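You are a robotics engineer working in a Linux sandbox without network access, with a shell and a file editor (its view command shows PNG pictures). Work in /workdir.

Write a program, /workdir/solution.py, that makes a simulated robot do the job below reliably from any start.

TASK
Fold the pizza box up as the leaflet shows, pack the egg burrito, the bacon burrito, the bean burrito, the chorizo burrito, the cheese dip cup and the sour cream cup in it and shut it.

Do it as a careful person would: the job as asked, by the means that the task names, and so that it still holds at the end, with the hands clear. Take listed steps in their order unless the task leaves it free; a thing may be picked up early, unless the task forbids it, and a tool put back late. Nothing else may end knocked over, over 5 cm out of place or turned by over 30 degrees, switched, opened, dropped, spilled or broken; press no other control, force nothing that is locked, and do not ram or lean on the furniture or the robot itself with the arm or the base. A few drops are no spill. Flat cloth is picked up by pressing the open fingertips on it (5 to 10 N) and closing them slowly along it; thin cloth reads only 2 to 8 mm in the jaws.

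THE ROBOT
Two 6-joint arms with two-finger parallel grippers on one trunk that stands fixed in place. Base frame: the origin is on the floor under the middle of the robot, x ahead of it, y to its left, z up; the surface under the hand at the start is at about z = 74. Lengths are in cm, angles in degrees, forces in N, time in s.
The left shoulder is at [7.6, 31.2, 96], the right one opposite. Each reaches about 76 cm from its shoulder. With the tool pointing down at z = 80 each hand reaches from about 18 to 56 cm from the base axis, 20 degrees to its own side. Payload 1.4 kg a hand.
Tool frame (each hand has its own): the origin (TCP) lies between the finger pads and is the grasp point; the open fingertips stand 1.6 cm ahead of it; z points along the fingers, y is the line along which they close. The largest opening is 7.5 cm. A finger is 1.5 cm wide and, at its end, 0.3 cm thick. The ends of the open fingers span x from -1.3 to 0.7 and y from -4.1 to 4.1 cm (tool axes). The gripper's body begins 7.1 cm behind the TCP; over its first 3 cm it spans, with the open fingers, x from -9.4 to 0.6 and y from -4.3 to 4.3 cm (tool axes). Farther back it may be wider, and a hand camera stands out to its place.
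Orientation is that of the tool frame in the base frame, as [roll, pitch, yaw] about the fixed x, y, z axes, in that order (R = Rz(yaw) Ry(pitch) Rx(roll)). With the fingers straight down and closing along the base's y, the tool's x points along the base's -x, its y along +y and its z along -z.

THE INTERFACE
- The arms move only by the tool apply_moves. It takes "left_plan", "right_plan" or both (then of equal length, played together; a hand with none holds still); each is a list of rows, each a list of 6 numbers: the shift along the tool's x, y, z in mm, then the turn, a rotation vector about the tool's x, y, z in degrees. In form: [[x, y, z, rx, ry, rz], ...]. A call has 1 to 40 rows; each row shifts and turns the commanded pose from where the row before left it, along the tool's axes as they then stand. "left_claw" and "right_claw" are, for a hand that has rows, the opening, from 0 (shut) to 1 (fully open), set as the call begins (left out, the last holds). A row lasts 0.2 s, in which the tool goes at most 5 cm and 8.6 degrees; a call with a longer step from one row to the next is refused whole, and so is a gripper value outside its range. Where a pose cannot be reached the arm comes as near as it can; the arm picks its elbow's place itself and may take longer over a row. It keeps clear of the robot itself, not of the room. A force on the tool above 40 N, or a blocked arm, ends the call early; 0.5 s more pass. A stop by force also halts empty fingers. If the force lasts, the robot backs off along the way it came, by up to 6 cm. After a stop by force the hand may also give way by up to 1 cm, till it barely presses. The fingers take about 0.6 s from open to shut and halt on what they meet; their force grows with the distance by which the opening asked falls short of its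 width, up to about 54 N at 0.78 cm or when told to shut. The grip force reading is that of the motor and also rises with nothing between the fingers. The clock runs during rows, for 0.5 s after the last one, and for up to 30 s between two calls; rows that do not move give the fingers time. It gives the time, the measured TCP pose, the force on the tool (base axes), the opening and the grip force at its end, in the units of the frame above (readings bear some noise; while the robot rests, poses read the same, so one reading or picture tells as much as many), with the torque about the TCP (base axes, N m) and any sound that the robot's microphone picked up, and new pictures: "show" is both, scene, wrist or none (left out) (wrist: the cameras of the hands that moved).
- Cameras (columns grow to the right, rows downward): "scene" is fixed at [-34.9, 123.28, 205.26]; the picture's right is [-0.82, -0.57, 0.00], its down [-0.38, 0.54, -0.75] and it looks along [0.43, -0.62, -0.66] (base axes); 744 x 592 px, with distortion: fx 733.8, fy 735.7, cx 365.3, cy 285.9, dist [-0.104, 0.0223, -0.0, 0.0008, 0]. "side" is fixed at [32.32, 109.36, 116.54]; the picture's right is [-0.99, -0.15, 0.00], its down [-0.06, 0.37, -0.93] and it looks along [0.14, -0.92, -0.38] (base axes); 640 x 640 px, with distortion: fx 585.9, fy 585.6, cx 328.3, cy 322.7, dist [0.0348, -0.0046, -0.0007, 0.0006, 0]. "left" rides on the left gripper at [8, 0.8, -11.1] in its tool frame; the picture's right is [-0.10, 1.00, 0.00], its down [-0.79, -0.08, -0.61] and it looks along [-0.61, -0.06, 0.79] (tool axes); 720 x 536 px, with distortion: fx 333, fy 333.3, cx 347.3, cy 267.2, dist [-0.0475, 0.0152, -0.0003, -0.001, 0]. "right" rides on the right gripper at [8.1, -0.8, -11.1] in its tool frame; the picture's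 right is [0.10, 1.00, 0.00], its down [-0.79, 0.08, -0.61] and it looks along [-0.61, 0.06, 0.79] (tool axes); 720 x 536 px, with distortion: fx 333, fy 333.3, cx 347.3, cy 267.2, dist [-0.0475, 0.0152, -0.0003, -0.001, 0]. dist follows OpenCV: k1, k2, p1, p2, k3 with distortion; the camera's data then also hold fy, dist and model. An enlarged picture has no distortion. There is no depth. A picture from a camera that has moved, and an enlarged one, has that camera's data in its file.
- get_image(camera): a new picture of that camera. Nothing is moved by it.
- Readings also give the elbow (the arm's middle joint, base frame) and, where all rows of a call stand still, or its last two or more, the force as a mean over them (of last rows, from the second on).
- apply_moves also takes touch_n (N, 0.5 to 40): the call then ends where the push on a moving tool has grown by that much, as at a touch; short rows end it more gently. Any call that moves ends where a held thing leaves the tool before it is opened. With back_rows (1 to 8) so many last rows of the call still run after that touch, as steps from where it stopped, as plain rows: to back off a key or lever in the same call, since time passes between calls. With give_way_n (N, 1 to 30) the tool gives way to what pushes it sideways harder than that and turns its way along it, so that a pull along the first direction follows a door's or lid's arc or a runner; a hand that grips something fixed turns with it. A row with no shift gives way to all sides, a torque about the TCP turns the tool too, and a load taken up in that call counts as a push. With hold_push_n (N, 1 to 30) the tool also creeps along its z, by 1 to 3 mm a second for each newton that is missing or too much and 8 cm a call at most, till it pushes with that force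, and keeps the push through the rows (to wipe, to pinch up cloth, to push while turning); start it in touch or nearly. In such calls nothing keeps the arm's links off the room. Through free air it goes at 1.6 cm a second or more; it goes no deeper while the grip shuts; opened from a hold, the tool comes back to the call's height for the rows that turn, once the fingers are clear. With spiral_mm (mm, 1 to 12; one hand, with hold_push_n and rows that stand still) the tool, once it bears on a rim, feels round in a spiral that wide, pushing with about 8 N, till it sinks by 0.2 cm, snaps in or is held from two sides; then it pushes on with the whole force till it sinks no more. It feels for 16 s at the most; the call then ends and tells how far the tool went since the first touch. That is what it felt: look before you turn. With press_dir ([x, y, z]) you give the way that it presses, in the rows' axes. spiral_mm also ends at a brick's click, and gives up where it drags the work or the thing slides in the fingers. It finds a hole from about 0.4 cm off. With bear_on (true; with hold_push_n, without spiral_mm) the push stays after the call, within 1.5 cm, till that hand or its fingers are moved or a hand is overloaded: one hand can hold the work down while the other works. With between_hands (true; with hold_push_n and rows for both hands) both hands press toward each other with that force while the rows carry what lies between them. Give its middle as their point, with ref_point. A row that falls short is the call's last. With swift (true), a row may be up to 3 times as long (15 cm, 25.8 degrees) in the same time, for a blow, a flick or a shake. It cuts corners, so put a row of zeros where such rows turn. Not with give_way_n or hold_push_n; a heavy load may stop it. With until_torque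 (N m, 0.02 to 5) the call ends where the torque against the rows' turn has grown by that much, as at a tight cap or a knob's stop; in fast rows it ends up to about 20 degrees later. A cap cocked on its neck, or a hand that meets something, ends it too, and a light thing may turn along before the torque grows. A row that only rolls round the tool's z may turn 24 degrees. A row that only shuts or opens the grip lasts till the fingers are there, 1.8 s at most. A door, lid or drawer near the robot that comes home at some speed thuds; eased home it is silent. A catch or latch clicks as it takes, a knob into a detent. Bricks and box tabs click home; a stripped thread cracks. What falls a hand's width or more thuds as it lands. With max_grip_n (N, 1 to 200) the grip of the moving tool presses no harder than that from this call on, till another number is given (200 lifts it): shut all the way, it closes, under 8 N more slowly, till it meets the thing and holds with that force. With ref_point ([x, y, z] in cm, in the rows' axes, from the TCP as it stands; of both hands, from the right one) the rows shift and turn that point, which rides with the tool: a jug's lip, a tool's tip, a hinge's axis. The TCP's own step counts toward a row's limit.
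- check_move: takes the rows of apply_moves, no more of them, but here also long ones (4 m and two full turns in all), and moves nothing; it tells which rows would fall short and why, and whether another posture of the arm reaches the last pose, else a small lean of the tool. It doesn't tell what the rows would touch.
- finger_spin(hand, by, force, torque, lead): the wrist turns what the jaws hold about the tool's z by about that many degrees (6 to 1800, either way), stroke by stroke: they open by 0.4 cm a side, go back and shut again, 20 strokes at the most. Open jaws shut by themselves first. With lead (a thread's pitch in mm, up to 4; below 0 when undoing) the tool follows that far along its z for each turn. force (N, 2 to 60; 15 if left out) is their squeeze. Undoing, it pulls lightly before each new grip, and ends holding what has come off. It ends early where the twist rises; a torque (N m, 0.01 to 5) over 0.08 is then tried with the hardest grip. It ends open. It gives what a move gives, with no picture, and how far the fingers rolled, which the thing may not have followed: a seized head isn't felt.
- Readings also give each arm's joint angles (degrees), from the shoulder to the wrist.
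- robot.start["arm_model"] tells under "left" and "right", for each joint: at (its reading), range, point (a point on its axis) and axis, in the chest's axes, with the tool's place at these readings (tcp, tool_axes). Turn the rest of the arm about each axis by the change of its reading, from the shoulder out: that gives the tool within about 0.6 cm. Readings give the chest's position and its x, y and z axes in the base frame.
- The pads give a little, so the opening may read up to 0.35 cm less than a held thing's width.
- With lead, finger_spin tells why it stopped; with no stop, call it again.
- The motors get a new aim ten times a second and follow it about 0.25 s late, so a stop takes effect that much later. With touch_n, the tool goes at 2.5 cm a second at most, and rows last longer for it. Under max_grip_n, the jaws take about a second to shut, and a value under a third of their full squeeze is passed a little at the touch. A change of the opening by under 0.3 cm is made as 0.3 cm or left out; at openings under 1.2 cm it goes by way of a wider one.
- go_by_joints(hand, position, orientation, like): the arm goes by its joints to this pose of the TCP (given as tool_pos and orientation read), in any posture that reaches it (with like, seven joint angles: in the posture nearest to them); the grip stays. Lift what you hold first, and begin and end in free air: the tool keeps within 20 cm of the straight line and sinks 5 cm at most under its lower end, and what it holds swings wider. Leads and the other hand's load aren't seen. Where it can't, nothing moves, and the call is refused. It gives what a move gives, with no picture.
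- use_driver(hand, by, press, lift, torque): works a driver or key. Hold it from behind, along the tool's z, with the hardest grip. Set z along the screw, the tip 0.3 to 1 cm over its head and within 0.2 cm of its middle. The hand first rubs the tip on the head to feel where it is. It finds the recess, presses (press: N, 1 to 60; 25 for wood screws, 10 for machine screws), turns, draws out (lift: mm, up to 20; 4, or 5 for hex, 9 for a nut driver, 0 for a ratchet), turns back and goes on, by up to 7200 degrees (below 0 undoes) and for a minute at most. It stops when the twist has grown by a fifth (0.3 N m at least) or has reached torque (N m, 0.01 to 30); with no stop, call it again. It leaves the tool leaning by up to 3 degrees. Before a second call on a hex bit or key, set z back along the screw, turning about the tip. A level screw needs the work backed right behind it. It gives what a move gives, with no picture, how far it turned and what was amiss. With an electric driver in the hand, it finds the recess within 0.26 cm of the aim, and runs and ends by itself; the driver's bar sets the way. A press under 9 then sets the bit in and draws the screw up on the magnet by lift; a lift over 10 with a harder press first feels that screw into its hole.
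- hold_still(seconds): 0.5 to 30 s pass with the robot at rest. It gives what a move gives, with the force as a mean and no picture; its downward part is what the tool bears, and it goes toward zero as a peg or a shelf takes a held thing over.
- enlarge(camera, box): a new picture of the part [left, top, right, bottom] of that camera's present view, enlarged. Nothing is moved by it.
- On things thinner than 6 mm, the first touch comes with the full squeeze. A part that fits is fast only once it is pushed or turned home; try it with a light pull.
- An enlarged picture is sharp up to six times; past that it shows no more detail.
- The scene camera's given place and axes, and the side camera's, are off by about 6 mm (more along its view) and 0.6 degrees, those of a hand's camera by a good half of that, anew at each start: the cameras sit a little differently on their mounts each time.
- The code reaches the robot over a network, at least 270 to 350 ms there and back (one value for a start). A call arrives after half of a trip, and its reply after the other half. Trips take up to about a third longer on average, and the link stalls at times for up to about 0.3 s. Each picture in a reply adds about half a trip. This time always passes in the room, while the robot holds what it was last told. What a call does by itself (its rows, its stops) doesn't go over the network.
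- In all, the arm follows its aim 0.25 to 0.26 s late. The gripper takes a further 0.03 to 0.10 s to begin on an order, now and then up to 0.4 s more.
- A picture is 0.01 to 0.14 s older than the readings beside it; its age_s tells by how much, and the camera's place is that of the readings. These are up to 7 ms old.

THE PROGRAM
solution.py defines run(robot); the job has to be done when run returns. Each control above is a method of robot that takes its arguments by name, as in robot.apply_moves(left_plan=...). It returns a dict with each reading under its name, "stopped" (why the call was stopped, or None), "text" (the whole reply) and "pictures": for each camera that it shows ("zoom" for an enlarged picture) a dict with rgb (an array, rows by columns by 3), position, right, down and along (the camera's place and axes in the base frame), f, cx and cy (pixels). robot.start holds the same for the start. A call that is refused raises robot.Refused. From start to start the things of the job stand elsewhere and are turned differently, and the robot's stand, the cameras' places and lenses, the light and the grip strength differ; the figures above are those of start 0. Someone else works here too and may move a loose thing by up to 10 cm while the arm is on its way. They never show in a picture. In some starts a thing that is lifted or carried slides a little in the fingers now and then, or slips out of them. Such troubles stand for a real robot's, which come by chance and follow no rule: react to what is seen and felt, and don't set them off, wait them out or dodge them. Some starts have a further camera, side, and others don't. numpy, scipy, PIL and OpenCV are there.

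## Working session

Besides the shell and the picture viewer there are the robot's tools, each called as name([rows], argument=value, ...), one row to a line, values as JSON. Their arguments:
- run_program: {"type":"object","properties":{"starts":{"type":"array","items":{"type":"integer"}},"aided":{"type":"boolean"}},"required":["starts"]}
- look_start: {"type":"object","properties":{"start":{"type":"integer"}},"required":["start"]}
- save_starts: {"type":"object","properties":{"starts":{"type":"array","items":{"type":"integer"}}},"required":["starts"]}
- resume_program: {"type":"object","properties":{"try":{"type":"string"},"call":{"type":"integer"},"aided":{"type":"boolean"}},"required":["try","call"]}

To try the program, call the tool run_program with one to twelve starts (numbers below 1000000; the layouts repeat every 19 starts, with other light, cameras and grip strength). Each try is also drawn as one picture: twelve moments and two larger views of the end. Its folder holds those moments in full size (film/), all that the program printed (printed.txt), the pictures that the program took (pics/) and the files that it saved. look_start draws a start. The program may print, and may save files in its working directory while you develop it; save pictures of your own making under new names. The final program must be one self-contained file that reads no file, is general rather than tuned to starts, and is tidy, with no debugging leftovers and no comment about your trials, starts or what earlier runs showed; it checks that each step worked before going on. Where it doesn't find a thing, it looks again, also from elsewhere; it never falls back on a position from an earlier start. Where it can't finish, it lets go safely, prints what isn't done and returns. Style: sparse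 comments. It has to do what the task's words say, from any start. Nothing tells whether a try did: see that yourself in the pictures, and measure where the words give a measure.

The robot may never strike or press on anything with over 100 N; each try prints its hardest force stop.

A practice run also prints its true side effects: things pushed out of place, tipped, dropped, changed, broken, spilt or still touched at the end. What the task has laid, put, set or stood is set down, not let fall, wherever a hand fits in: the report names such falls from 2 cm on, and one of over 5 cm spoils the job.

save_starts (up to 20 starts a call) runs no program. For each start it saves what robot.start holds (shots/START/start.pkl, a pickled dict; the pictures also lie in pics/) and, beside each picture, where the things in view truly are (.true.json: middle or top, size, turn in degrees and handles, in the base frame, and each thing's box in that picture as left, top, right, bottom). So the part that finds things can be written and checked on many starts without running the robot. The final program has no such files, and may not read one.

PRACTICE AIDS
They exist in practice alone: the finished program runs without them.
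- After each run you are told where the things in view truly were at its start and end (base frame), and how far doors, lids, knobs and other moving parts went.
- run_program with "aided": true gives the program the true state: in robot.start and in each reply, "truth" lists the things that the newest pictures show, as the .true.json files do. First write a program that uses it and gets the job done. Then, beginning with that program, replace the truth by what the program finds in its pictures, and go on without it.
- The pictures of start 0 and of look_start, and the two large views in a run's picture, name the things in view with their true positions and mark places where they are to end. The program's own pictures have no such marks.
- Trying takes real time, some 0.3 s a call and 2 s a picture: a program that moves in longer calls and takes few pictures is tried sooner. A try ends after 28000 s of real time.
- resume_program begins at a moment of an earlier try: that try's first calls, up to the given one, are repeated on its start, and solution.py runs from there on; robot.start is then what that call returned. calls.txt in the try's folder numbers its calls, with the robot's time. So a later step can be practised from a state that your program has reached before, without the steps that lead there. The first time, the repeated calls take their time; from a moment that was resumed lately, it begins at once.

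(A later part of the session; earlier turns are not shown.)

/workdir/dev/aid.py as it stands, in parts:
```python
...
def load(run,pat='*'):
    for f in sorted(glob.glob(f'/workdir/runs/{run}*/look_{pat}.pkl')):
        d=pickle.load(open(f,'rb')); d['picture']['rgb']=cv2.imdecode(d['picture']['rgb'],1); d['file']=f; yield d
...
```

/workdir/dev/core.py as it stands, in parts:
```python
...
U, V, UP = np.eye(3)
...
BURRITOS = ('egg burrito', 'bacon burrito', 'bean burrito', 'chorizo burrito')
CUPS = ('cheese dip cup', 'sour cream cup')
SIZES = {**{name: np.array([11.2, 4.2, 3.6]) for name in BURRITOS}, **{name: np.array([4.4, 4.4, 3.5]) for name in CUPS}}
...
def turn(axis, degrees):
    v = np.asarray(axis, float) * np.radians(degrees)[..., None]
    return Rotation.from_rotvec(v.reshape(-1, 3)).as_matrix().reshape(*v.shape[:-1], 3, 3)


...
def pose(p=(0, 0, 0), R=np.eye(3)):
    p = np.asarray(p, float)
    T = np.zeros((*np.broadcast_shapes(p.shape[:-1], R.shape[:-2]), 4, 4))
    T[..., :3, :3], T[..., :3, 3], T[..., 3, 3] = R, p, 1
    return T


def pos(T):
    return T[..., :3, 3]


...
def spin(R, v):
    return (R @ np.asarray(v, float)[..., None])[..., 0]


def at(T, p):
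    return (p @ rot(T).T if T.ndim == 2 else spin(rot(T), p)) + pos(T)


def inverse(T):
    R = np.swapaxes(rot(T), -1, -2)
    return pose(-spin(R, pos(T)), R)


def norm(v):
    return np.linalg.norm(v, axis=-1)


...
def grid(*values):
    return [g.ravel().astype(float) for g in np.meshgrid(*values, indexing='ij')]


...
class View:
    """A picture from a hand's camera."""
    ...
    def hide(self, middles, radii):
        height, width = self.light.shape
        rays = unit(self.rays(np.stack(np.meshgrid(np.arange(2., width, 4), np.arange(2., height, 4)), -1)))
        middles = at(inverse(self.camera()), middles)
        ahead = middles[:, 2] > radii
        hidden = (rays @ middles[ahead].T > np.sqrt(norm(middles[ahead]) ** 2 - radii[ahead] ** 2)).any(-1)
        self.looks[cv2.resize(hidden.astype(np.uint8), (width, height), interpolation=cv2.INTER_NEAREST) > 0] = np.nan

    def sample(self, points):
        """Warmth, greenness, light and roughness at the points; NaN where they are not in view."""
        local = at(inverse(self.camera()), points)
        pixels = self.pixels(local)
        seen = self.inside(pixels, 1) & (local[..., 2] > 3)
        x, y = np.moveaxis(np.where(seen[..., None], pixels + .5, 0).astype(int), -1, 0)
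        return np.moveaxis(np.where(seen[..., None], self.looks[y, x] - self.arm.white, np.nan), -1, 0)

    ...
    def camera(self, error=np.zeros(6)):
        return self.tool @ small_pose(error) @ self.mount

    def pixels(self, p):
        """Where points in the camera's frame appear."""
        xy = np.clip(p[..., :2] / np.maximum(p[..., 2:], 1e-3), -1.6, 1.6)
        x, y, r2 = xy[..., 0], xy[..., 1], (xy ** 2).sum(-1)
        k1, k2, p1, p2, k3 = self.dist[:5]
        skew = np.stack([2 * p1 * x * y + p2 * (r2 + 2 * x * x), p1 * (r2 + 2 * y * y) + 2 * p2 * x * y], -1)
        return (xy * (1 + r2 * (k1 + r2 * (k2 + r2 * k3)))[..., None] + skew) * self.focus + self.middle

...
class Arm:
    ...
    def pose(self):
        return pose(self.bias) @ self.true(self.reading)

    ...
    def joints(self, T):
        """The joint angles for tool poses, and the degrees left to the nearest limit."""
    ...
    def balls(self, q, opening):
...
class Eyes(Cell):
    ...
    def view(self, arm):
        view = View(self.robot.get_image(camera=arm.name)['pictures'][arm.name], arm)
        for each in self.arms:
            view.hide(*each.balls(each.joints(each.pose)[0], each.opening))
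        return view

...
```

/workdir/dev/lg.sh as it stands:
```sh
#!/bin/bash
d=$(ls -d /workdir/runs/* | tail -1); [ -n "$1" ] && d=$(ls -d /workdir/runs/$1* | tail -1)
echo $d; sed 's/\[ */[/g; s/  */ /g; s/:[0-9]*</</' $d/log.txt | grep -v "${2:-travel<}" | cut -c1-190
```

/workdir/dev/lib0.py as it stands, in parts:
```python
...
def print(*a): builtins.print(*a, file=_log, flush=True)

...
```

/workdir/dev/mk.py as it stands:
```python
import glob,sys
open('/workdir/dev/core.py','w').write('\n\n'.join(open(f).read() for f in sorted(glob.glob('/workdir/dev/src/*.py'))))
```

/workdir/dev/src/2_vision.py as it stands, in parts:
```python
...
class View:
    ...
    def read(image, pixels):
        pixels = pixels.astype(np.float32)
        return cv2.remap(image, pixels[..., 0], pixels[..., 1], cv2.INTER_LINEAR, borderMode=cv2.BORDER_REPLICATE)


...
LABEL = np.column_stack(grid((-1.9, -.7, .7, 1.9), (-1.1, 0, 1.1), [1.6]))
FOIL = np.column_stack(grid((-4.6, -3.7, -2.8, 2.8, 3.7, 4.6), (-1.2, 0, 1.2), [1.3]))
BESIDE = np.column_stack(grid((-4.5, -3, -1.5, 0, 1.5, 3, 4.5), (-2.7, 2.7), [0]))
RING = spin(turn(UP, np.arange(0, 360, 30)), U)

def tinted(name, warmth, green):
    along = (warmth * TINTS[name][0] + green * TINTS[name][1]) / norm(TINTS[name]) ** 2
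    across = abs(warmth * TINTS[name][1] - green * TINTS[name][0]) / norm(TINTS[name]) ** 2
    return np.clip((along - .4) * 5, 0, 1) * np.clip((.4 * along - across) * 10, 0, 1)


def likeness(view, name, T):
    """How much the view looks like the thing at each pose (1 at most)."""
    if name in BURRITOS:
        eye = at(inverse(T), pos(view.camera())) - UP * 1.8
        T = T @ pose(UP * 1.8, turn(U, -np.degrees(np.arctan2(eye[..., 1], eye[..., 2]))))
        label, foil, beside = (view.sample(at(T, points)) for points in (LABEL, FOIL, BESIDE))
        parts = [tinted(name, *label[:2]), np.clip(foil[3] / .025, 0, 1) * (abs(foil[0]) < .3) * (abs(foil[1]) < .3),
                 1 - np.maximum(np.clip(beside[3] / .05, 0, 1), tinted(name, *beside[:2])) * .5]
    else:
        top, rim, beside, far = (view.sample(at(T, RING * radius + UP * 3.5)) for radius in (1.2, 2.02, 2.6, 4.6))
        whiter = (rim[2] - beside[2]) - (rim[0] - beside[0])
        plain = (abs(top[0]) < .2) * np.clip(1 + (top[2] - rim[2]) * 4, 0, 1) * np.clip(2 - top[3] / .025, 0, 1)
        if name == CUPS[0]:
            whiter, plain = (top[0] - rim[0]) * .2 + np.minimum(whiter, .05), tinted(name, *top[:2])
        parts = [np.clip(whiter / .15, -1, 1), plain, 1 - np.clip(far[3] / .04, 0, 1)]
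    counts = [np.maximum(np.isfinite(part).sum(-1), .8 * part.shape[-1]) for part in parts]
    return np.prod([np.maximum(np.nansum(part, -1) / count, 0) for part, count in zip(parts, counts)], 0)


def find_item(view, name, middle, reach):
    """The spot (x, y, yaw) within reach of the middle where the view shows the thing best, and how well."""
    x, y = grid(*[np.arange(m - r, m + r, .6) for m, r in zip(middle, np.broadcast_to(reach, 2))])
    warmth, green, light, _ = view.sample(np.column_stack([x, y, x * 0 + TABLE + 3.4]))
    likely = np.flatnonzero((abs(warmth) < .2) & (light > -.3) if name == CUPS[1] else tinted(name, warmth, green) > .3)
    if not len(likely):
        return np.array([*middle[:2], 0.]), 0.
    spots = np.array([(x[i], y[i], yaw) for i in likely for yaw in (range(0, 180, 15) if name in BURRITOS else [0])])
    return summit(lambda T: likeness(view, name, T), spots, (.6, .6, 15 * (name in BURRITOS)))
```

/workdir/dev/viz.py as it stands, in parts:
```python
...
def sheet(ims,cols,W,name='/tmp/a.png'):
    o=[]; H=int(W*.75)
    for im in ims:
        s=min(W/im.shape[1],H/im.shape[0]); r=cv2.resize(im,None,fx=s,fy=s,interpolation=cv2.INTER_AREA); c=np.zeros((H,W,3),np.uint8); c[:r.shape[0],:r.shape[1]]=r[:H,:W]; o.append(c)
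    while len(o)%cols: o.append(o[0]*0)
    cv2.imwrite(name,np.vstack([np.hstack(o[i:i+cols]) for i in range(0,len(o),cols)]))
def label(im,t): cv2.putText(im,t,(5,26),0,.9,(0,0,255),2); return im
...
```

run_program(starts=[10,0,1,3], aided=true)

```text
start 10: the program ran to its end; ended at 140 s after 53 calls; force stops 0; side effects: none; picture: runs/070_start10/film.png
truly, at the start (base frame, cm): pizza box middle [39.1, -0.7, 74.1], turned 25.0 degrees; egg burrito middle [30.6, -44.4, 75.8], turned -110.0 degrees; pizza box inside top [39.0, -0.6, 74.3], turned 25.0 degrees; bacon burrito middle [26.3, -29.7, 75.8], turned 110.0 degrees; bean burrito middle [58.6, -35.5, 75.8], turned 59.0 degrees; chorizo burrito middle [43.3, -40.5, 75.8], turned 118.0 degrees; cheese dip cup middle [61.8, 28.2, 75.7], turned -179.0 degrees; sour cream cup middle [72.3, 32.2, 75.7], turned -144.0 degrees; pizza box right lid wing middle [38.5, 28.5, 74.1], turned to 0.0 degrees (shut 90.0, open 0.0); pizza box lid flap middle [22.6, 34.4, 74.1], turned to 0.0 degrees (shut 90.0, open 0.0); pizza box lid middle [27.9, 23.1, 74.1], turned to 0.0 degrees (shut 90.0, open 0.0); pizza box right back ear middle [45.2, 16.7, 74.1], turned to 0.0 degrees (shut 90.0, open 0.0); pizza box left lid wing middle [17.0, 18.4, 74.1], turned to 0.0 degrees (shut 90.0, open 0.0); pizza box back wall middle [33.4, 11.4, 74.1], turned to -0.0 degrees (shut 90.0, open 0.0); peg tin middle [38.0, -94.0, 76.2], turned -90.0 degrees; pizza box left front ear middle [33.1, -18.2, 74.1], turned to -0.0 degrees (shut 90.0, open 0.0)
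truly, at the end (base frame, cm): pizza box middle [39.1, -0.7, 74.1], turned 25.0 degrees; egg burrito middle [30.6, -44.4, 75.8], turned -110.0 degrees; pizza box inside top [39.0, -0.6, 74.3], turned 25.0 degrees; bacon burrito middle [26.3, -29.7, 75.8], turned 110.0 degrees; bean burrito middle [58.6, -35.5, 75.8], turned 59.0 degrees; chorizo burrito middle [43.3, -40.5, 75.8], turned 118.0 degrees; cheese dip cup middle [61.8, 28.2, 75.7], turned -179.0 degrees; sour cream cup middle [72.3, 32.2, 75.7], turned -144.0 degrees; pizza box inner wall middle [47.4, -18.4, 74.1], turned to -0.0 degrees (shut 90.0, open 0.0); pizza box right back ear middle [45.2, 16.7, 74.1], turned to 0.0 degrees (shut 90.0, open 0.0); pizza box right lid wing middle [38.5, 28.5, 74.1], turned to 0.0 degrees (shut 90.0, open 0.0); pizza box left front ear middle [33.1, -18.2, 74.1], turned to -0.0 degrees (shut 90.0, open 0.0); pizza box wall top middle [46.1, -15.7, 74.1], turned to -0.0 degrees (shut 90.0, open 0.0); pizza box front wall middle [44.8, -12.9, 74.1], turned to -0.0 degrees (shut 90.0, open 0.0); pizza box leaflet middle [69.9, 1.5, 87.3], turned -83.0 degrees; pizza box right side middle [50.8, 4.8, 74.1], turned to 0.0 degrees (shut 90.0, open 0.0)
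truly, parts that move: pizza box right lid wing turns from 90 (shut) to 0 (open) degrees: 0 at the start, 0 to 0 on the way, 0 at the end; pizza box lid flap turns from 90 (shut) to 0 (open) degrees: 0 at the start, 0 to 0 on the way, 0 at the end; pizza box lid turns from 90 (shut) to 0 (open) degrees: 0 at the start, 0 to 0 on the way, 0 at the end; pizza box right back ear turns from 90 (shut) to 0 (open) degrees: 0 at the start, 0 to 0 on the way, 0 at the end; pizza box left lid wing turns from 90 (shut) to 0 (open) degrees: 0 at the start, 0 to 0 on the way, 0 at the end; pizza box back wall turns from 90 (shut) to 0 (open) degrees: -0 at the start, -0 to -0 on the way, -0 at the end; pizza box left front ear turns from 90 (shut) to 0 (open) degrees: -0 at the start, -0 to -0 on the way, -0 at the end; pizza box left back ear turns from 90 (shut) to 0 (open) degrees: 0 at the start, 0 to 0 on the way, 0 at the end

start 0: the program ran to its end; ended at 143 s after 53 calls; force stops 0; side effects: none; picture: runs/070_start0/film.png
truly, at the start (base frame, cm): pizza box middle [45.6, 11.3, 74.1], turned 0.0 degrees; egg burrito middle [49.9, -29.0, 75.8], turned -33.0 degrees; pizza box inside top [45.6, 11.4, 74.3], turned 0.0 degrees; bacon burrito middle [32.6, -22.5, 75.8], turned 73.0 degrees; bean burrito middle [68.9, -12.2, 75.8], turned -152.0 degrees; chorizo burrito middle [71.0, -28.6, 75.8], turned 102.0 degrees; cheese dip cup middle [69.0, 49.9, 75.7], turned 141.0 degrees; sour cream cup middle [44.1, 62.6, 75.7], turned -166.0 degrees; pizza box left lid wing middle [33.6, 37.9, 74.1], turned to 0.0 degrees (shut 90.0, open 0.0); pizza box lid flap middle [45.4, 50.1, 74.1], turned to 0.0 degrees (shut 90.0, open 0.0); pizza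 box lid middle [45.5, 37.6, 74.1], turned to 0.0 degrees (shut 90.0, open 0.0); pizza box left back ear middle [32.6, 24.5, 74.1], turned to 0.0 degrees (shut 90.0, open 0.0); pizza box back wall middle [45.5, 24.7, 74.1], turned to -0.0 degrees (shut 90.0, open 0.0); pizza box right lid wing middle [57.4, 38.0, 74.1], turned to 0.0 degrees (shut 90.0, open 0.0)
truly, at the end (base frame, cm): pizza box middle [45.6, 11.3, 74.1], turned 0.0 degrees; egg burrito middle [49.9, -29.0, 75.8], turned -33.0 degrees; pizza box inside top [45.6, 11.4, 74.3], turned 0.0 degrees; bacon burrito middle [32.6, -22.5, 75.8], turned 73.0 degrees; bean burrito middle [68.9, -12.2, 75.8], turned -152.0 degrees; chorizo burrito middle [71.0, -28.6, 75.8], turned 102.0 degrees; cheese dip cup middle [69.0, 49.9, 75.7], turned 141.0 degrees; sour cream cup middle [44.1, 62.6, 75.7], turned -166.0 degrees; pizza box right lid wing middle [57.4, 38.0, 74.1], turned to 0.0 degrees (shut 90.0, open 0.0); pizza box inner wall middle [45.7, -8.3, 74.1], turned to -0.0 degrees (shut 90.0, open 0.0); pizza box wall top middle [45.7, -5.2, 74.1], turned to -0.0 degrees (shut 90.0, open 0.0); pizza box front wall middle [45.6, -2.2, 74.1], turned to -0.0 degrees (shut 90.0, open 0.0); pizza box right front ear middle [58.5, -1.9, 74.1], turned to -0.0 degrees (shut 90.0, open 0.0); pizza box lid flap middle [45.4, 50.1, 74.1], turned to 0.0 degrees (shut 90.0, open 0.0); pizza box lid middle [45.5, 37.6, 74.1], turned to 0.0 degrees (shut 90.0, open 0.0); pizza box right back ear middle [58.4, 24.6, 74.1], turned to 0.0 degrees (shut 90.0, open 0.0)
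truly, parts that move: pizza box left lid wing turns from 90 (shut) to 0 (open) degrees: 0 at the start, 0 to 0 on the way, 0 at the end; pizza box lid flap turns from 90 (shut) to 0 (open) degrees: 0 at the start, 0 to 0 on the way, 0 at the end; pizza box lid turns from 90 (shut) to 0 (open) degrees: 0 at the start, 0 to 0 on the way, 0 at the end; pizza box left back ear turns from 90 (shut) to 0 (open) degrees: 0 at the start, 0 to 0 on the way, 0 at the end; pizza box back wall turns from 90 (shut) to 0 (open) degrees: -0 at the start, -0 to -0 on the way, -0 at the end; pizza box right lid wing turns from 90 (shut) to 0 (open) degrees: 0 at the start, 0 to 0 on the way, 0 at the end; pizza box left side turns from 90 (shut) to 0 (open) degrees: 0 at the start, 0 to 0 on the way, 0 at the end; pizza box right back ear turns from 90 (shut) to 0 (open) degrees: 0 at the start, 0 to 0 on the way, 0 at the end

start 1: the program ran to its end; ended at 78 s after 32 calls; force stops 0; side effects: none; picture: runs/070_start1/film.png
truly, at the start (base frame, cm): pizza box middle [33.6, -1.6, 74.1], turned 28.0 degrees; egg burrito middle [42.8, -30.9, 75.8], turned 87.0 degrees; pizza box inside top [33.5, -1.5, 74.3], turned 28.0 degrees; bacon burrito middle [28.0, -33.5, 75.8], turned 49.0 degrees; bean burrito middle [59.2, -33.9, 75.8], turned 77.0 degrees; chorizo burrito middle [57.9, -17.7, 75.8], turned 78.0 degrees; cheese dip cup middle [51.4, 24.7, 75.7], turned -146.0 degrees; sour cream cup middle [50.7, 44.5, 75.7], turned -68.0 degrees; pizza box back wall middle [27.2, 10.2, 74.1], turned to -0.0 degrees (shut 90.0, open 0.0); pizza box right back ear middle [38.6, 16.2, 74.1], turned to 0.0 degrees (shut 90.0, open 0.0); pizza box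 right side middle [45.0, 4.5, 74.1], turned to 0.0 degrees (shut 90.0, open 0.0); pizza box left back ear middle [15.9, 3.9, 74.1], turned to 0.0 degrees (shut 90.0, open 0.0); pizza box lid middle [21.1, 21.5, 74.1], turned to -0.0 degrees (shut 90.0, open 0.0); pizza box left side middle [22.2, -7.8, 74.1], turned to 0.0 degrees (shut 90.0, open 0.0); pizza box right lid wing middle [31.3, 27.5, 74.1], turned to 0.0 degrees (shut 90.0, open 0.0); pizza box front wall middle [40.0, -13.4, 74.1], turned to -0.0 degrees (shut 90.0, open 0.0)
truly, at the end (base frame, cm): pizza box middle [33.6, -1.6, 74.1], turned 28.0 degrees; egg burrito middle [42.8, -30.9, 75.8], turned 87.0 degrees; pizza box inside top [33.5, -1.5, 74.3], turned 28.0 degrees; bacon burrito middle [28.0, -33.5, 75.8], turned 49.0 degrees; bean burrito middle [59.2, -33.9, 75.8], turned 77.0 degrees; chorizo burrito middle [57.9, -17.7, 75.8], turned 78.0 degrees; cheese dip cup middle [51.4, 24.7, 75.7], turned -146.0 degrees; sour cream cup middle [50.7, 44.5, 75.7], turned -68.0 degrees; pizza box left lid wing middle [10.4, 16.2, 74.1], turned to 0.0 degrees (shut 90.0, open 0.0); pizza box lid middle [21.1, 21.5, 74.1], turned to -0.0 degrees (shut 90.0, open 0.0); pizza box lid flap middle [15.1, 32.4, 74.1], turned to 0.0 degrees (shut 90.0, open 0.0); pizza box left back ear middle [15.9, 3.9, 74.1], turned to 0.0 degrees (shut 90.0, open 0.0); pizza box back wall middle [27.2, 10.2, 74.1], turned to -0.0 degrees (shut 90.0, open 0.0); pizza box right lid wing middle [31.3, 27.5, 74.1], turned to 0.0 degrees (shut 90.0, open 0.0); pizza box left front ear middle [28.6, -19.4, 74.1], turned to -0.0 degrees (shut 90.0, open 0.0); pizza box right back ear middle [38.6, 16.2, 74.1], turned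 to 0.0 degrees (shut 90.0, open 0.0)
truly, parts that move: pizza box back wall turns from 90 (shut) to 0 (open) degrees: -0 at the start, -0 to -0 on the way, -0 at the end; pizza box right back ear turns from 90 (shut) to 0 (open) degrees: 0 at the start, 0 to 0 on the way, 0 at the end; pizza box right side turns from 90 (shut) to 0 (open) degrees: 0 at the start, 0 to 0 on the way, 0 at the end; pizza box left back ear turns from 90 (shut) to 0 (open) degrees: 0 at the start, 0 to 0 on the way, 0 at the end; pizza box lid turns from 90 (shut) to 0 (open) degrees: -0 at the start, -0 to -0 on the way, -0 at the end; pizza box left side turns from 90 (shut) to 0 (open) degrees: 0 at the start, 0 to 0 on the way, 0 at the end; pizza box right lid wing turns from 90 (shut) to 0 (open) degrees: 0 at the start, 0 to 0 on the way, 0 at the end; pizza box front wall turns from 90 (shut) to 0 (open) degrees: -0 at the start, -0 to -0 on the way, -0 at the end
gave up the left hand was stopped on its way

start 3: the program ran to its end; ended at 141 s after 60 calls; force stops 0; side effects: none; picture: runs/070_start3/film.png
truly, at the start (base frame, cm): pizza box middle [37.5, -8.5, 74.1], turned -2.0 degrees; egg burrito middle [23.7, -48.9, 75.8], turned 69.0 degrees; pizza box inside top [37.5, -8.3, 74.3], turned -2.0 degrees; bacon burrito middle [33.8, -44.9, 75.8], turned -94.0 degrees; bean burrito middle [40.6, -39.4, 75.8], turned -94.0 degrees; chorizo burrito middle [55.8, -41.3, 75.8], turned 90.0 degrees; cheese dip cup middle [50.5, 36.0, 75.7], turned -174.0 degrees; sour cream cup middle [40.5, 38.2, 75.7], turned 90.0 degrees; pizza box lid flap middle [38.7, 30.3, 74.1], turned to 0.0 degrees (shut 90.0, open 0.0); pizza box left lid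 wing middle [26.4, 18.6, 74.1], turned to 0.0 degrees (shut 90.0, open 0.0); pizza box lid middle [38.3, 17.9, 74.1], turned to 0.0 degrees (shut 90.0, open 0.0); pizza box right lid wing middle [50.2, 17.9, 74.1], turned to 0.0 degrees (shut 90.0, open 0.0); pizza box inner wall middle [36.9, -28.0, 74.2], turned to -0.0 degrees (shut 90.0, open 0.0); pizza box left front ear middle [24.2, -21.3, 74.1], turned to 0.0 degrees (shut 90.0, open 0.0); pizza box wall top middle [37.0, -25.0, 74.2], turned to -0.0 degrees (shut 90.0, open 0.0); pizza box left back ear middle [25.0, 5.2, 74.1], turned to 0.0 degrees (shut 90.0, open 0.0)
truly, at the end (base frame, cm): pizza box middle [37.5, -8.5, 74.1], turned -2.0 degrees; egg burrito middle [23.7, -48.9, 75.8], turned 69.0 degrees; pizza box inside top [37.5, -8.3, 74.3], turned -2.0 degrees; bacon burrito middle [33.8, -44.9, 75.8], turned -94.0 degrees; bean burrito middle [40.6, -39.4, 75.8], turned -94.0 degrees; chorizo burrito middle [55.8, -41.3, 75.8], turned 90.0 degrees; cheese dip cup middle [50.5, 36.0, 75.7], turned -174.0 degrees; sour cream cup middle [40.5, 38.2, 75.7], turned 90.0 degrees; pizza box right front ear middle [50.0, -22.1, 74.1], turned to 0.0 degrees (shut 90.0, open 0.0); pizza box inner wall middle [36.9, -28.0, 74.2], turned to -0.0 degrees (shut 90.0, open 0.0); pizza box wall top middle [37.0, -25.0, 74.2], turned to -0.0 degrees (shut 90.0, open 0.0); pizza box front wall middle [37.1, -21.9, 74.2], turned to 0.0 degrees (shut 90.0, open 0.0); pizza box lid flap middle [38.7, 30.3, 74.1], turned to 0.0 degrees (shut 90.0, open 0.0); pizza box right side middle [50.4, -8.9, 74.1], turned to -0.0 degrees (shut 90.0, open 0.0); pizza box left front ear middle [24.2, -21.3, 74.1], turned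 to 0.0 degrees (shut 90.0, open 0.0); pizza box lid middle [38.3, 17.9, 74.1], turned to 0.0 degrees (shut 90.0, open 0.0)
truly, parts that move: pizza box lid flap turns from 90 (shut) to 0 (open) degrees: 0 at the start, 0 to 0 on the way, 0 at the end; pizza box left lid wing turns from 90 (shut) to 0 (open) degrees: 0 at the start, 0 to 0 on the way, 0 at the end; pizza box lid turns from 90 (shut) to 0 (open) degrees: 0 at the start, 0 to 0 on the way, 0 at the end; pizza box right lid wing turns from 90 (shut) to 0 (open) degrees: 0 at the start, 0 to 0 on the way, 0 at the end; pizza box inner wall turns from 90 (shut) to 0 (open) degrees: -0 at the start, -0 to -0 on the way, -0 at the end; pizza box left front ear turns from 90 (shut) to 0 (open) degrees: 0 at the start, 0 to 0 on the way, 0 at the end; pizza box wall top turns from 90 (shut) to 0 (open) degrees: -0 at the start, -0 to -0 on the way, -0 at the end; pizza box left back ear turns from 90 (shut) to 0 (open) degrees: 0 at the start, 0 to 0 on the way, 0 at the end
```

```bash
cd /workdir; for s in 10 0 1 3; do dev/lg.sh 070_start$s'$' >/dev/null 2>&1; echo == $s; sed 's/\[ */[/g; s/  */ /g' runs/070_start$s/log.txt | grep -v 'travel:' | cut -c1-230; done; tail -5 runs/070_start1/log.txt; tail -30 runs/070_start1/text.txt | cut -c1-400
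```

```text
== 10
STAGE explore #2 t=2
TUNE True 10 [39.7 -1.3 24. ] [0.9 -0.7 -0.1 -2.2 0.3 -2.3] [-0.4 -0.2 0.6] [12.1 1.1 0. 0. ] [-0.2 -0.9 1. 0.3 2.3 1.4] [-0.1 0.5 -0.1] [10.8 1.8 0. 0. ] | TRUE [39.1 -0.7 25. ] t0 
TUNE True 18 [39.7 -1.4 23.8] [1.3 -0.5 -0.2 -2.4 0.4 -2.1] [-0.4 -0.2 0.6] [12.1 1.1 0. 0. ] [-0.7 -0.4 0.4 0.7 2.4 1.2] [-0.1 0.5 -0.1] [10.8 1.8 0. 0. ] | TRUE [39.1 -0.7 25. ] t0 
#42 CONFIRM egg burrito True [62.8 26.5 41.1] [63. 27. 11.4] | TRUE [30.6 -44.4 -110. ]
#45 CONFIRM bacon burrito True [25.7 -30.5 103.6] [25.8 -30.4 111.5] | TRUE [26.3 -29.7 110. ]
#47 CONFIRM bean burrito True [59.1 -37.3 55.7] [58.3 -37.3 59.6] | TRUE [58.6 -35.5 59. ]
#49 CONFIRM chorizo burrito True [43.5 -41.5 122.4] [42.5 -41.8 114.6] | TRUE [43.3 -40.5 118. ]
#51 CONFIRM cheese dip cup True [62.9 27.2 0. ] [63.4 27.1 0. ] | TRUE [61.8 28.2 -179. ]
#53 CONFIRM sour cream cup True [73.1 30.7 0. ] [74.7 31.4 0. ] | TRUE [72.3 32.2 -144. ]
ALLDONE #53 t=139 cpu=29
== 0
STAGE explore #2 t=2
TUNE True 10 [45.4 11.1 0.4] [0.1 -1. 0.6 0.6 0.2 0.2] [-0.1 -0.2 0. ] [12.3 0.5 0. 0. ] [0.2 -0.6 0.1 1.5 1.8 0.7] [-0.6 -0.2 0. ] [11.2 1.5 0. 0. ] | TRUE [45.6 11.3 0. ] t0 
TUNE True 18 [45.6 11.1 0.2] [0. -0.1 -0.3 0.8 0.1 0.1] [-0.2 -0.3 0. ] [12.3 0.5 0. 0. ] [0.1 0.4 -0.9 1.9 1.9 0.6] [-0.6 -0.2 -0. ] [11.2 1.5 0. 0. ] | TRUE [45.6 11.3 0. ] t0 
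#42 CONFIRM egg burrito True [49.9 -29.5 148.8] [49.7 -29.4 147.8] | TRUE [49.9 -29. -33. ]
#44 CONFIRM bacon burrito True [32.1 -22.5 70.9] [33.4 -23. 74.7] | TRUE [32.6 -22.5 73. ]
#46 CONFIRM bean burrito True [67.9 -12.2 10.1] [70.3 -13.3 28.5] | TRUE [68.9 -12.2 -152. ]
#48 CONFIRM chorizo burrito True [72.3 -29.1 112.9] [71.7 -29.5 110.1] | TRUE [71. -28.6 102. ]
#51 CONFIRM cheese dip cup True [69.3 49.7 0. ] [70.1 50.5 0. ] | TRUE [69. 49.9 141. ]
#53 CONFIRM sour cream cup True [53.9 -10.2 0. ] [55.7 -8.1 0. ] | TRUE [44.1 62.6 -166. ]
ALLDONE #53 t=142 cpu=28
== 1
STAGE explore #2 t=2
TUNE True 10 [33.8 -1.9 28.9] [-0.4 -0.3 -0.5 1.4 -0.6 2.5] [-0.2 0. -0.1] [-1.5 0. 0. 0. ] [0.3 -0.4 1.1 -2.5 0.7 0.6] [0. 0. 0.] [5. 1.1 0. 0. ] | TRUE [33.6 -1.6 28. ] t0 
 TXT 32 ["left hand out of reach, approached as far as the arm can: row 20 (row 20: the arm would meet the robot's body; short by 1.3 cm and 3.0 degrees)"]
GAVE UP the left hand was stopped on its way #32
== 3
STAGE explore #2 t=2
TUNE True 10 [37.6 -8.6 -2. ] [-0. -0.6 0.8 -0.9 -0.5 -0.6] [0.3 0.2 -1.2] [16.1 -0.1 0. 0. ] [-0.6 -0.7 -0.1 0.3 -0.8 -0.4] [0.3 -0.1 -0.7] [16.5 1. 0. 0. ] | TRUE [37.5 -8.5 -2. ] t0 
TUNE True 18 [37.7 -8.5 -2. ] [0. -0.6 1. -1.3 -0.4 -0.6] [0.3 0.2 -1.3] [16.1 -0.1 0. 0. ] [-0.6 -0.6 0.1 0.1 -0.8 -0.4] [0.2 -0.1 -0.7] [16.5 1. 0. 0. ] | TRUE [37.5 -8.5 -2. ] t0 
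#42 CONFIRM egg burrito True [22.9 -49. 67.9] [23.1 -49.1 67.8] | TRUE [23.7 -48.9 69. ]
#44 CONFIRM bacon burrito True [32.4 -45.2 84.2] [32.8 -45. 82.4] | TRUE [33.8 -44.9 -94. ]
#46 CONFIRM bean burrito True [39.9 -39.7 89.4] [40.6 -39.6 83.3] | TRUE [40.6 -39.4 -94. ]
#48 CONFIRM chorizo burrito True [56.5 -41.3 97.4] [56. -41.7 92.8] | TRUE [55.8 -41.3 90. ]
#50 CONFIRM cheese dip cup True [51. 35.7 0. ] [50.6 36.1 0. ] | TRUE [50.5 36. -174. ]
#54 CONFIRM sour cream cup False [40.7 38. 0. ] [40.5 38.1 0. ] | TRUE [40.5 38.2 90. ]
#58 CONFIRM sour cream cup False [40.7 38. 0. ] [40.6 38.2 0. ] | TRUE [40.5 38.2 90. ]
#60 CONFIRM sour cream cup True [45.8 -27.9 0. ] [48.7 -26.5 0. ] | TRUE [40.5 38.2 90. ]
ALLDONE #60 t=140 cpu=32
#29 travel:803<watch:848 r tip=[-7.3  9.1  7.2] F=[ 0.6 -0.6  1. ] w=7.51 g=0
#31 travel:803<park:814 r tip=[-27.9 -35.2  20.2] F=[-0.2  0.   1.1] w=7.51 g=0
   TXT 32 ["left hand out of reach, approached as far as the arm can: row 20 (row 20: the arm would meet the robot's body; short by 1.3 cm and 3.0 degrees)"]
#32 travel:803<watch:848 l tip=[-10.6  31.5  21. ] F=[ -3.7   1.6 -13.7] w=7.51 g=0 STOP
GAVE UP the left hand was stopped on its way #32
right_contact_force: [2.2, -1.1, 1.1]
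right_wrist_torque: [0.02, -0.01, -0.03]
right_gripper_width: 7.51
right_gripper_force: 0.0
right_joint angles: [-38.9, 6.8, 0.0, 101.7, 73.2, 89.3, -0.3]
right_elbow: [10.0, -33.22, 122.2]
right joints allow a turn about the tool's z of: [120.0, -120.0]
chest position: [-0.0, -0.0, 96.01]
chest axes: [[1.0, 0.0, 0.0], [0.0, 1.0, 0.0], [0.0, 0.0, 1.0]]
# 32 apply_moves t: 78.3
left_tool_pos: [9.38, 20.63, 96.29]
left_orientation: [179.9, 1.4, 150.6]
left_contact_force: [1.8, -1.3, 1.2]
left_wrist_torque: [-0.01, 0.01, -0.02]
left_gripper_width: 7.51
left_gripper_force: 0.1
left_joint angles: [59.0, -32.2, 0.0, 131.3, 79.7, 90.8, 29.6]
left_elbow: [-0.23, 40.3, 118.31]
left hand out of reach, approached as far as the arm can: row 20 (row 20: the arm would meet the robot's body; short by 1.3 cm and 3.0 degrees)
right_tool_pos: [25.69, -45.67, 96.23]
right_orientation: [179.3, -1.7, 141.3]
right_contact_force: [1.5, -0.8, 0.6]
right_wrist_torque: [0.02, 0.02, -0.03]
right_gripper_width: 7.51
right_gripper_force: 0.0
right_joint angles: [-38.9, 6.8, 0.0, 101.7, 73.2, 89.3, -0.2]
right_elbow: [10.0, -33.22, 122.2]
left joints allow a turn about the tool's z of: [80.0, 0.0]
chest position: [-0.0, -0.0, 96.01]
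chest axes: [[1.0, 0.0, 0.0], [0.0, 1.0, 0.0], [0.0, 0.0, 1.0]]
```

```bash
cd /workdir && cat > /tmp/t.py <<'EOF'
from viz import *
import pickle,glob
ims=[]
for s,ns in ((10,(42,45,51,53)),(0,(42,46,51,53)),(3,(42,52,54,60))):
    for n in ns:
        x=pickle.load(open(f'/workdir/runs/070_start{s}/look_{n:04d}.pkl','rb')); ims.append(label(np.ascontiguousarray(cv2.imdecode(x['picture']['rgb'],1)[...,::-1]),f"{s}:{n}"))
sheet(ims,4,480)
EOF
dev/py /tmp/t.py
```

```text
(no output)
```

View /tmp/a.png

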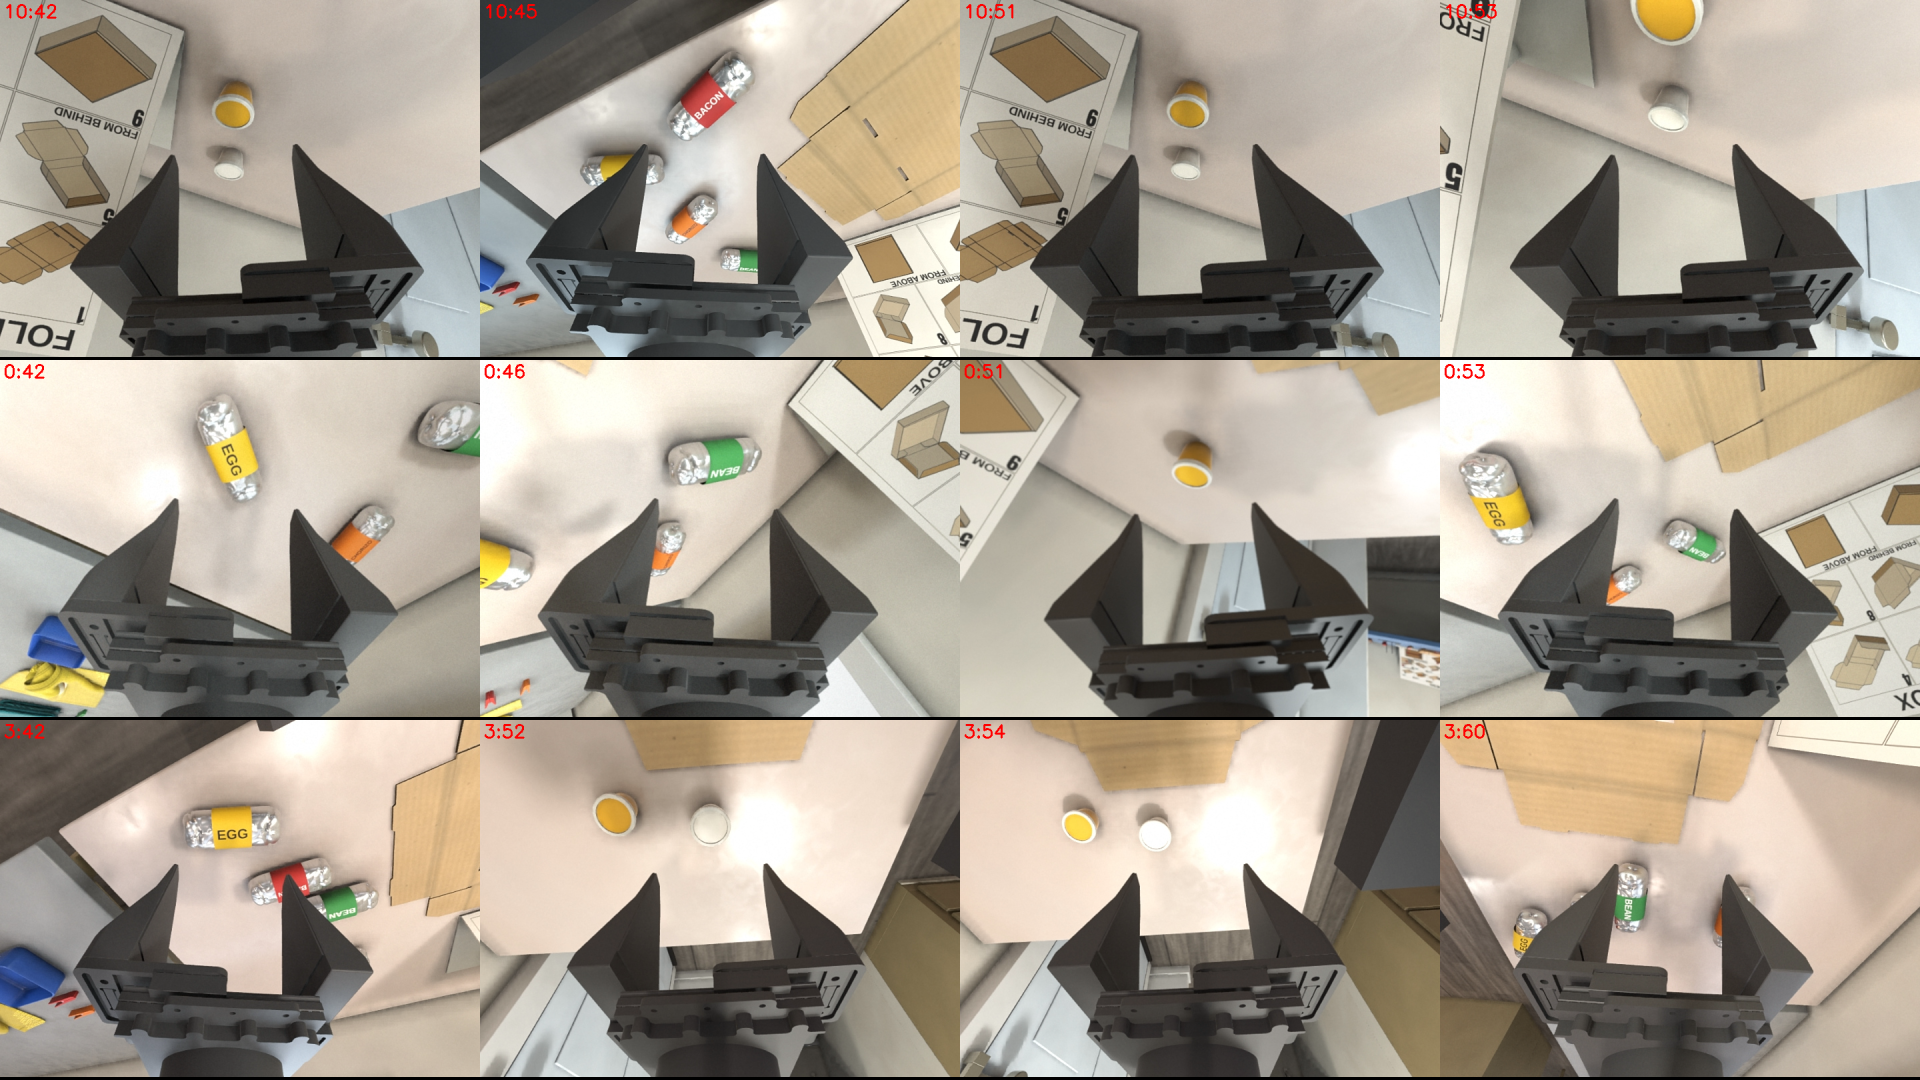

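```bash
cd /workdir && cat > dev/data.py <<'EOF'
"""recorded views with truth"""
import sys,glob,pickle,copy; sys.path.insert(0,'/workdir/dev')
from viz import *
import core
def views_of(run,lo=0,hi=9999,final=True):
    fs=sorted(glob.glob(f'/workdir/runs/{run}/look_*.pkl')); last=None
    for f in fs[::-1]:
        last=pickle.load(open(f,'rb'))
        if 'arms' in last: break
    for f in fs:
        if not lo<=int(f[-8:-4])<=hi: continue
        d=pickle.load(open(f,'rb'))
        if 'arms' not in d: continue
        d['picture']['rgb']=cv2.imdecode(d['picture']['rgb'],1)
        for a,b in zip(d['arms'],last['arms']): a.offsets,a.shift,a.white=b.offsets,b.shift,b.white
        arm=[a for a in d['arms'] if a.name==d['camera']][0]
        v=View(d['picture'],arm)
        for e in d['arms']: v.hide(*e.balls(e.joints(e.pose)[0],e.opening))
        d['bgr']=np.ascontiguousarray(d['picture']['rgb'][...,::-1]); d['all']=last['items']
        yield v,d
EOF
cat > /tmp/t.py <<'EOF'
from data import *
ims=[]
for run in ('070_start10','070_start0','070_start1','070_start3'):
    for v,d in views_of(run):
        for name in CUPS[1:]:
            if name not in d['all']: continue
            p=np.array([*d['all'][name][:2],77.5]); loc=at(inverse(v.camera()),p)
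            if np.isfinite(v.sample(p[None])[0,0]):
                px=v.pixels(loc); r=int(333*6/loc[2])
                c=cv2.getRectSubPix(d['bgr'],(2*r,2*r),tuple(map(float,px))); c=cv2.resize(c,(160,160),interpolation=cv2.INTER_CUBIC)
                cv2.putText(c,f"{run[9:]}:{d['n']} {norm(loc):.0f}",(2,14),0,.45,(0,0,255),1); ims.append(c)
while len(ims)%10: ims.append(ims[0]*0)
cv2.imwrite('/tmp/a.png',np.vstack([np.hstack(ims[i:i+10]) for i in range(0,len(ims),10)]))
EOF
dev/py /tmp/t.py
```

```text
(no output)
```

View /tmp/a.png

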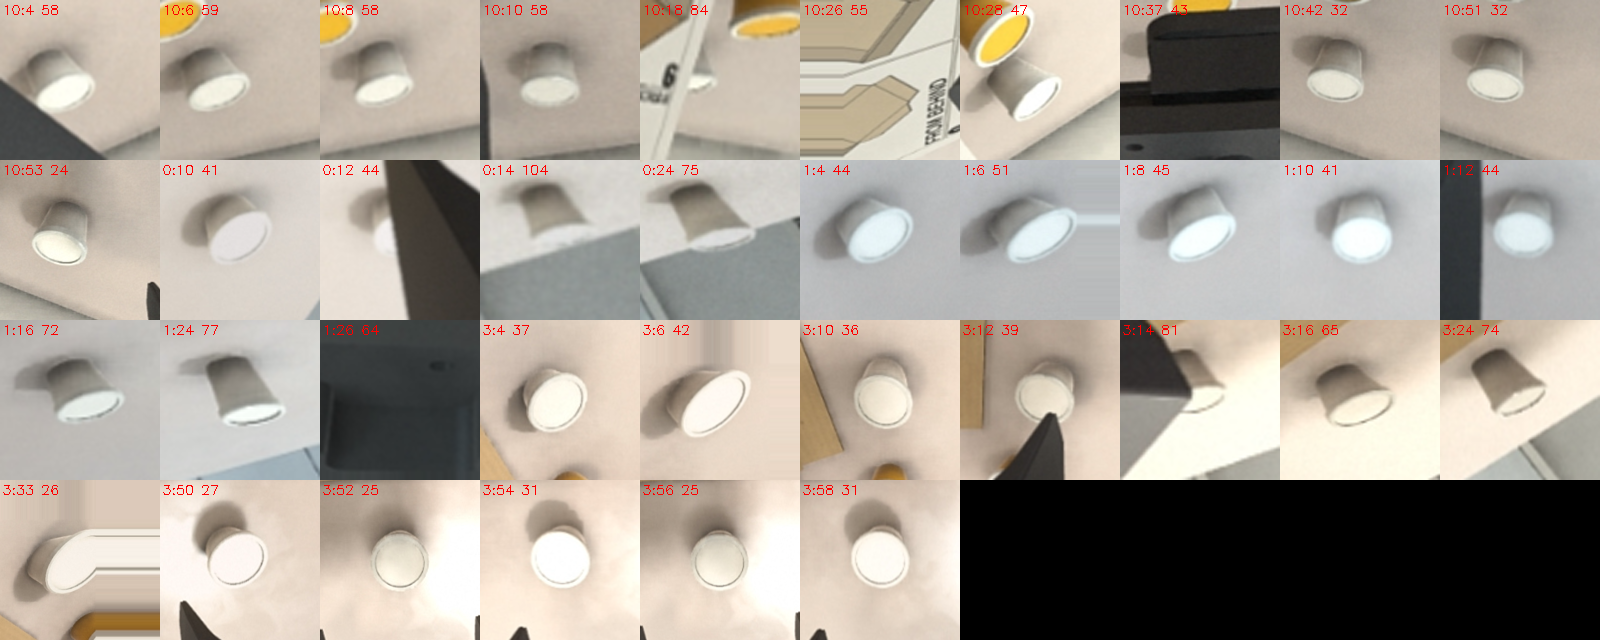

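```bash
cd /workdir && python3 - <<'EOF'
s=open('dev/src/2_vision.py').read()
a=s.index('def likeness'); b=s.index('def find_item')
s=s[:a]+'''def likeness(view, name, T):
    """How much the view looks like the thing at each pose (1 at most)."""
    if name in BURRITOS:
        eye = at(inverse(T), pos(view.camera())) - UP * 1.8
        T = T @ pose(UP * 1.8, turn(U, -np.degrees(np.arctan2(eye[..., 1], eye[..., 2]))))
        label, beside, *ends = (view.sample(at(T, points)) for points in (LABEL, BESIDE, FOIL, FOIL * [-1, 1, 1]))
        parts = [tinted(name, *label[:2]), 1 - np.maximum(np.clip(beside[3] / .05, 0, 1), tinted(name, *beside[:2])) * .5]
        parts += [np.clip(foil[3] / .025, 0, 1) * (abs(foil[0]) < .3) * (abs(foil[1]) < .3) for foil in ends]
    else:
        rings = np.stack([view.sample(at(T, RING * radius + UP * 3.5)) for radius in (.7, 1.3, 1.75, 2.05, 2.4, 2.8, 5.)], -1)
        warmth, green, light, rough = rings
        white = light - warmth
        even = np.clip(1.5 - abs(white[..., 1] - white[..., 0].mean(-1, keepdims=True)) / (.08 if name == CUPS[1] else .4), 0, 1)
        if name == CUPS[0]:
            top, rim = tinted(name, warmth[..., 1], green[..., 1]), np.clip((warmth[..., 1] - warmth[..., 3]) / .8, 0, 1)
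        else:
            top = (abs(warmth[..., 1]) < .2) * np.clip(2 + light[..., 1] * 4, 0, 1)
            rim = np.clip((2 * white[..., 3] - white[..., 2] - white[..., 4] + np.clip(white[..., 3] - white[..., 4], -.05, .1)) / .1, -1, 1)
        parts = [top * even, rim, 1 - np.clip(rough[..., -1] / .04, 0, 1) * .7]
    counts = [np.maximum(np.isfinite(part).sum(-1), .8 * part.shape[-1]) for part in parts]
    return np.prod([np.maximum(np.nansum(part, -1) / count, 0) for part, count in zip(parts, counts)], 0)


'''+s[b:]
s=s.replace("FOIL = np.column_stack(grid((-4.6, -3.7, -2.8, 2.8, 3.7, 4.6), (-1.2, 0, 1.2), [1.3]))","FOIL = np.column_stack(grid((2.8, 3.7, 4.6), (-1.2, 0, 1.2), [1.3]))")
s=s.replace("RING = spin(turn(UP, np.arange(0, 360, 30)), U)","RING = spin(turn(UP, np.arange(0, 360, 22.5)), U)")
open('dev/src/2_vision.py','w').write(s)
EOF
python3 dev/mk.py; cat > dev/evi.py <<'EOF'
from data import *
import time
names=[n for n in SIZES if n.split()[0] in sys.argv[1].split(',')] or list(SIZES)
for run in sys.argv[2:]:
    V_=list(views_of(run,0,int(__import__('os').environ.get('HI',62))))
    for name in names:
        t=time.time(); out=[]; fp=[]
        tr=V_[0][1]['all'].get(name)
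        if tr is None: continue
        for v,d in V_:
            p=np.array([*tr[:2],77.5]); dist=norm(p-pos(v.camera()))
            if np.isfinite(v.sample(p+RING*2.5)[0]).all() and dist<62:
                sp,l=find_item(v,name,tr,4); out.append(f"{dist:.0f}:{l:.2f}"+(f"/{(sp[2]-tr[2]+90)%180-90:.0f}" if name in BURRITOS else ''))
            sp,l=find_item(v,name,(47,0),(35,70))
            if norm((sp-tr)[:2])>5+dist*.05: fp.append((round(float(l),2),d['n']))
        print(run[4:],name[:6],' '.join(out),'| FP',sorted(fp)[::-1][:4],f'{time.time()-t:.0f}s')
EOF
dev/py dev/evi.py egg,cheese,sour 070_start10 070_start0 070_start1 070_start3
```

```text
start10 egg bu 34:0.83/-3 28:0.79/-4 | FP [(0.44, 8), (0.39, 37), (0.39, 10), (0.38, 6)] 0s
start10 cheese 50:0.64 49:0.50 51:0.43 36:0.76 34:0.50 23:0.87 23:0.86 | FP [(0.43, 49), (0.4, 22), (0.35, 4), (0.13, 45)] 0s
start10 sour c 58:0.66 59:0.73 58:0.65 58:0.68 55:0.19 47:0.63 43:0.08 32:0.84 32:0.84 24:0.70 | FP [(0.45, 45), (0.44, 37), (0.44, 22), (0.43, 30)] 5s
start0 egg bu 60:0.57/-6 43:0.73/2 41:0.72/5 44:0.72/4 46:0.71/11 24:0.82/0 30:0.72/-8 | FP [(0.52, 39), (0.38, 30), (0.3, 51), (0.28, 4)] 1s
start0 cheese 59:0.61 61:0.39 56:0.36 58:0.42 56:0.51 53:0.49 24:0.90 | FP [(0.46, 53), (0.41, 42), (0.4, 18), (0.4, 16)] 0s
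start0 sour c 41:0.89 | FP [(0.61, 42), (0.56, 4), (0.46, 53), (0.46, 24)] 4s
start1 egg bu 59:0.64/1 37:0.72/1 39:0.72/-5 38:0.74/-7 40:0.73/-5 27:0.66/-20 | FP [(0.44, 18), (0.3, 12), (0.28, 28), (0.27, 10)] 0s
start1 cheese 43:0.83 42:0.78 46:0.79 49:0.80 57:0.77 46:0.00 31:0.84 | FP [(0.4, 22), (0.39, 24), (0.39, 20), (0.35, 14)] 0s
start1 sour c 44:0.83 45:0.86 41:0.89 44:0.77 | FP [(0.51, 24), (0.49, 26), (0.47, 22), (0.44, 14)] 4s
start3 egg bu 33:0.84/-1 25:0.84/-1 24:0.82/0 | FP [(0.38, 18), (0.35, 16), (0.28, 8), (0.24, 24)] 1s
start3 cheese 43:0.92 46:0.86 43:0.84 42:0.87 25:0.91 27:0.94 34:0.95 27:0.94 33:0.95 | FP [(0.42, 30), (0.41, 22), (0.37, 42), (0.35, 44)] 1s
start3 sour c 37:0.90 36:0.57 27:0.77 25:0.36 31:0.94 25:0.32 31:0.93 | FP [(0.63, 39), (0.53, 44), (0.52, 14), (0.48, 60)] 6s
```

```bash
cd /workdir && cat > dev/evf.py <<'EOF'
from data import *
name=[n for n in SIZES if n.startswith(sys.argv[1])][0]; F=[]
for run in sys.argv[2:]:
    for v,d in views_of(run,0,62):
        tr=d['all'].get(name)
        if tr is None: continue
        sp,l=find_item(v,name,(47,0),(35,70))
        if norm((sp-tr)[:2])>5+norm(tr[:2]-pos(v.camera())[:2])*.05 and l>0:
            p=np.array([*sp[:2],77.5]); loc=at(inverse(v.camera()),p); px=v.pixels(loc); r=int(333*7/loc[2]); im=d['bgr'].copy()
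            for q in v.pixels(at(inverse(v.camera()),p+RING*2.2)): cv2.circle(im,tuple(map(int,q)),0,(255,0,0),-1)
            c=cv2.resize(cv2.getRectSubPix(im,(2*r,2*r),tuple(map(float,px))),(160,160),interpolation=cv2.INTER_CUBIC)
            cv2.putText(c,f"{run[9:]}:{d['n']} {norm(loc):.0f} {l:.2f}",(2,14),0,.45,(0,0,255),1); F.append((l,c))
ims=[c for l,c in sorted(F,key=lambda x:-x[0])[:30]]
while len(ims)%10: ims.append(ims[0]*0)
cv2.imwrite('/tmp/a.png',np.vstack([np.hstack(ims[i:i+10]) for i in range(0,len(ims),10)]))
EOF
dev/py dev/evf.py sour 070_start10 070_start0 070_start1 070_start3
```

```text
(no output)
```

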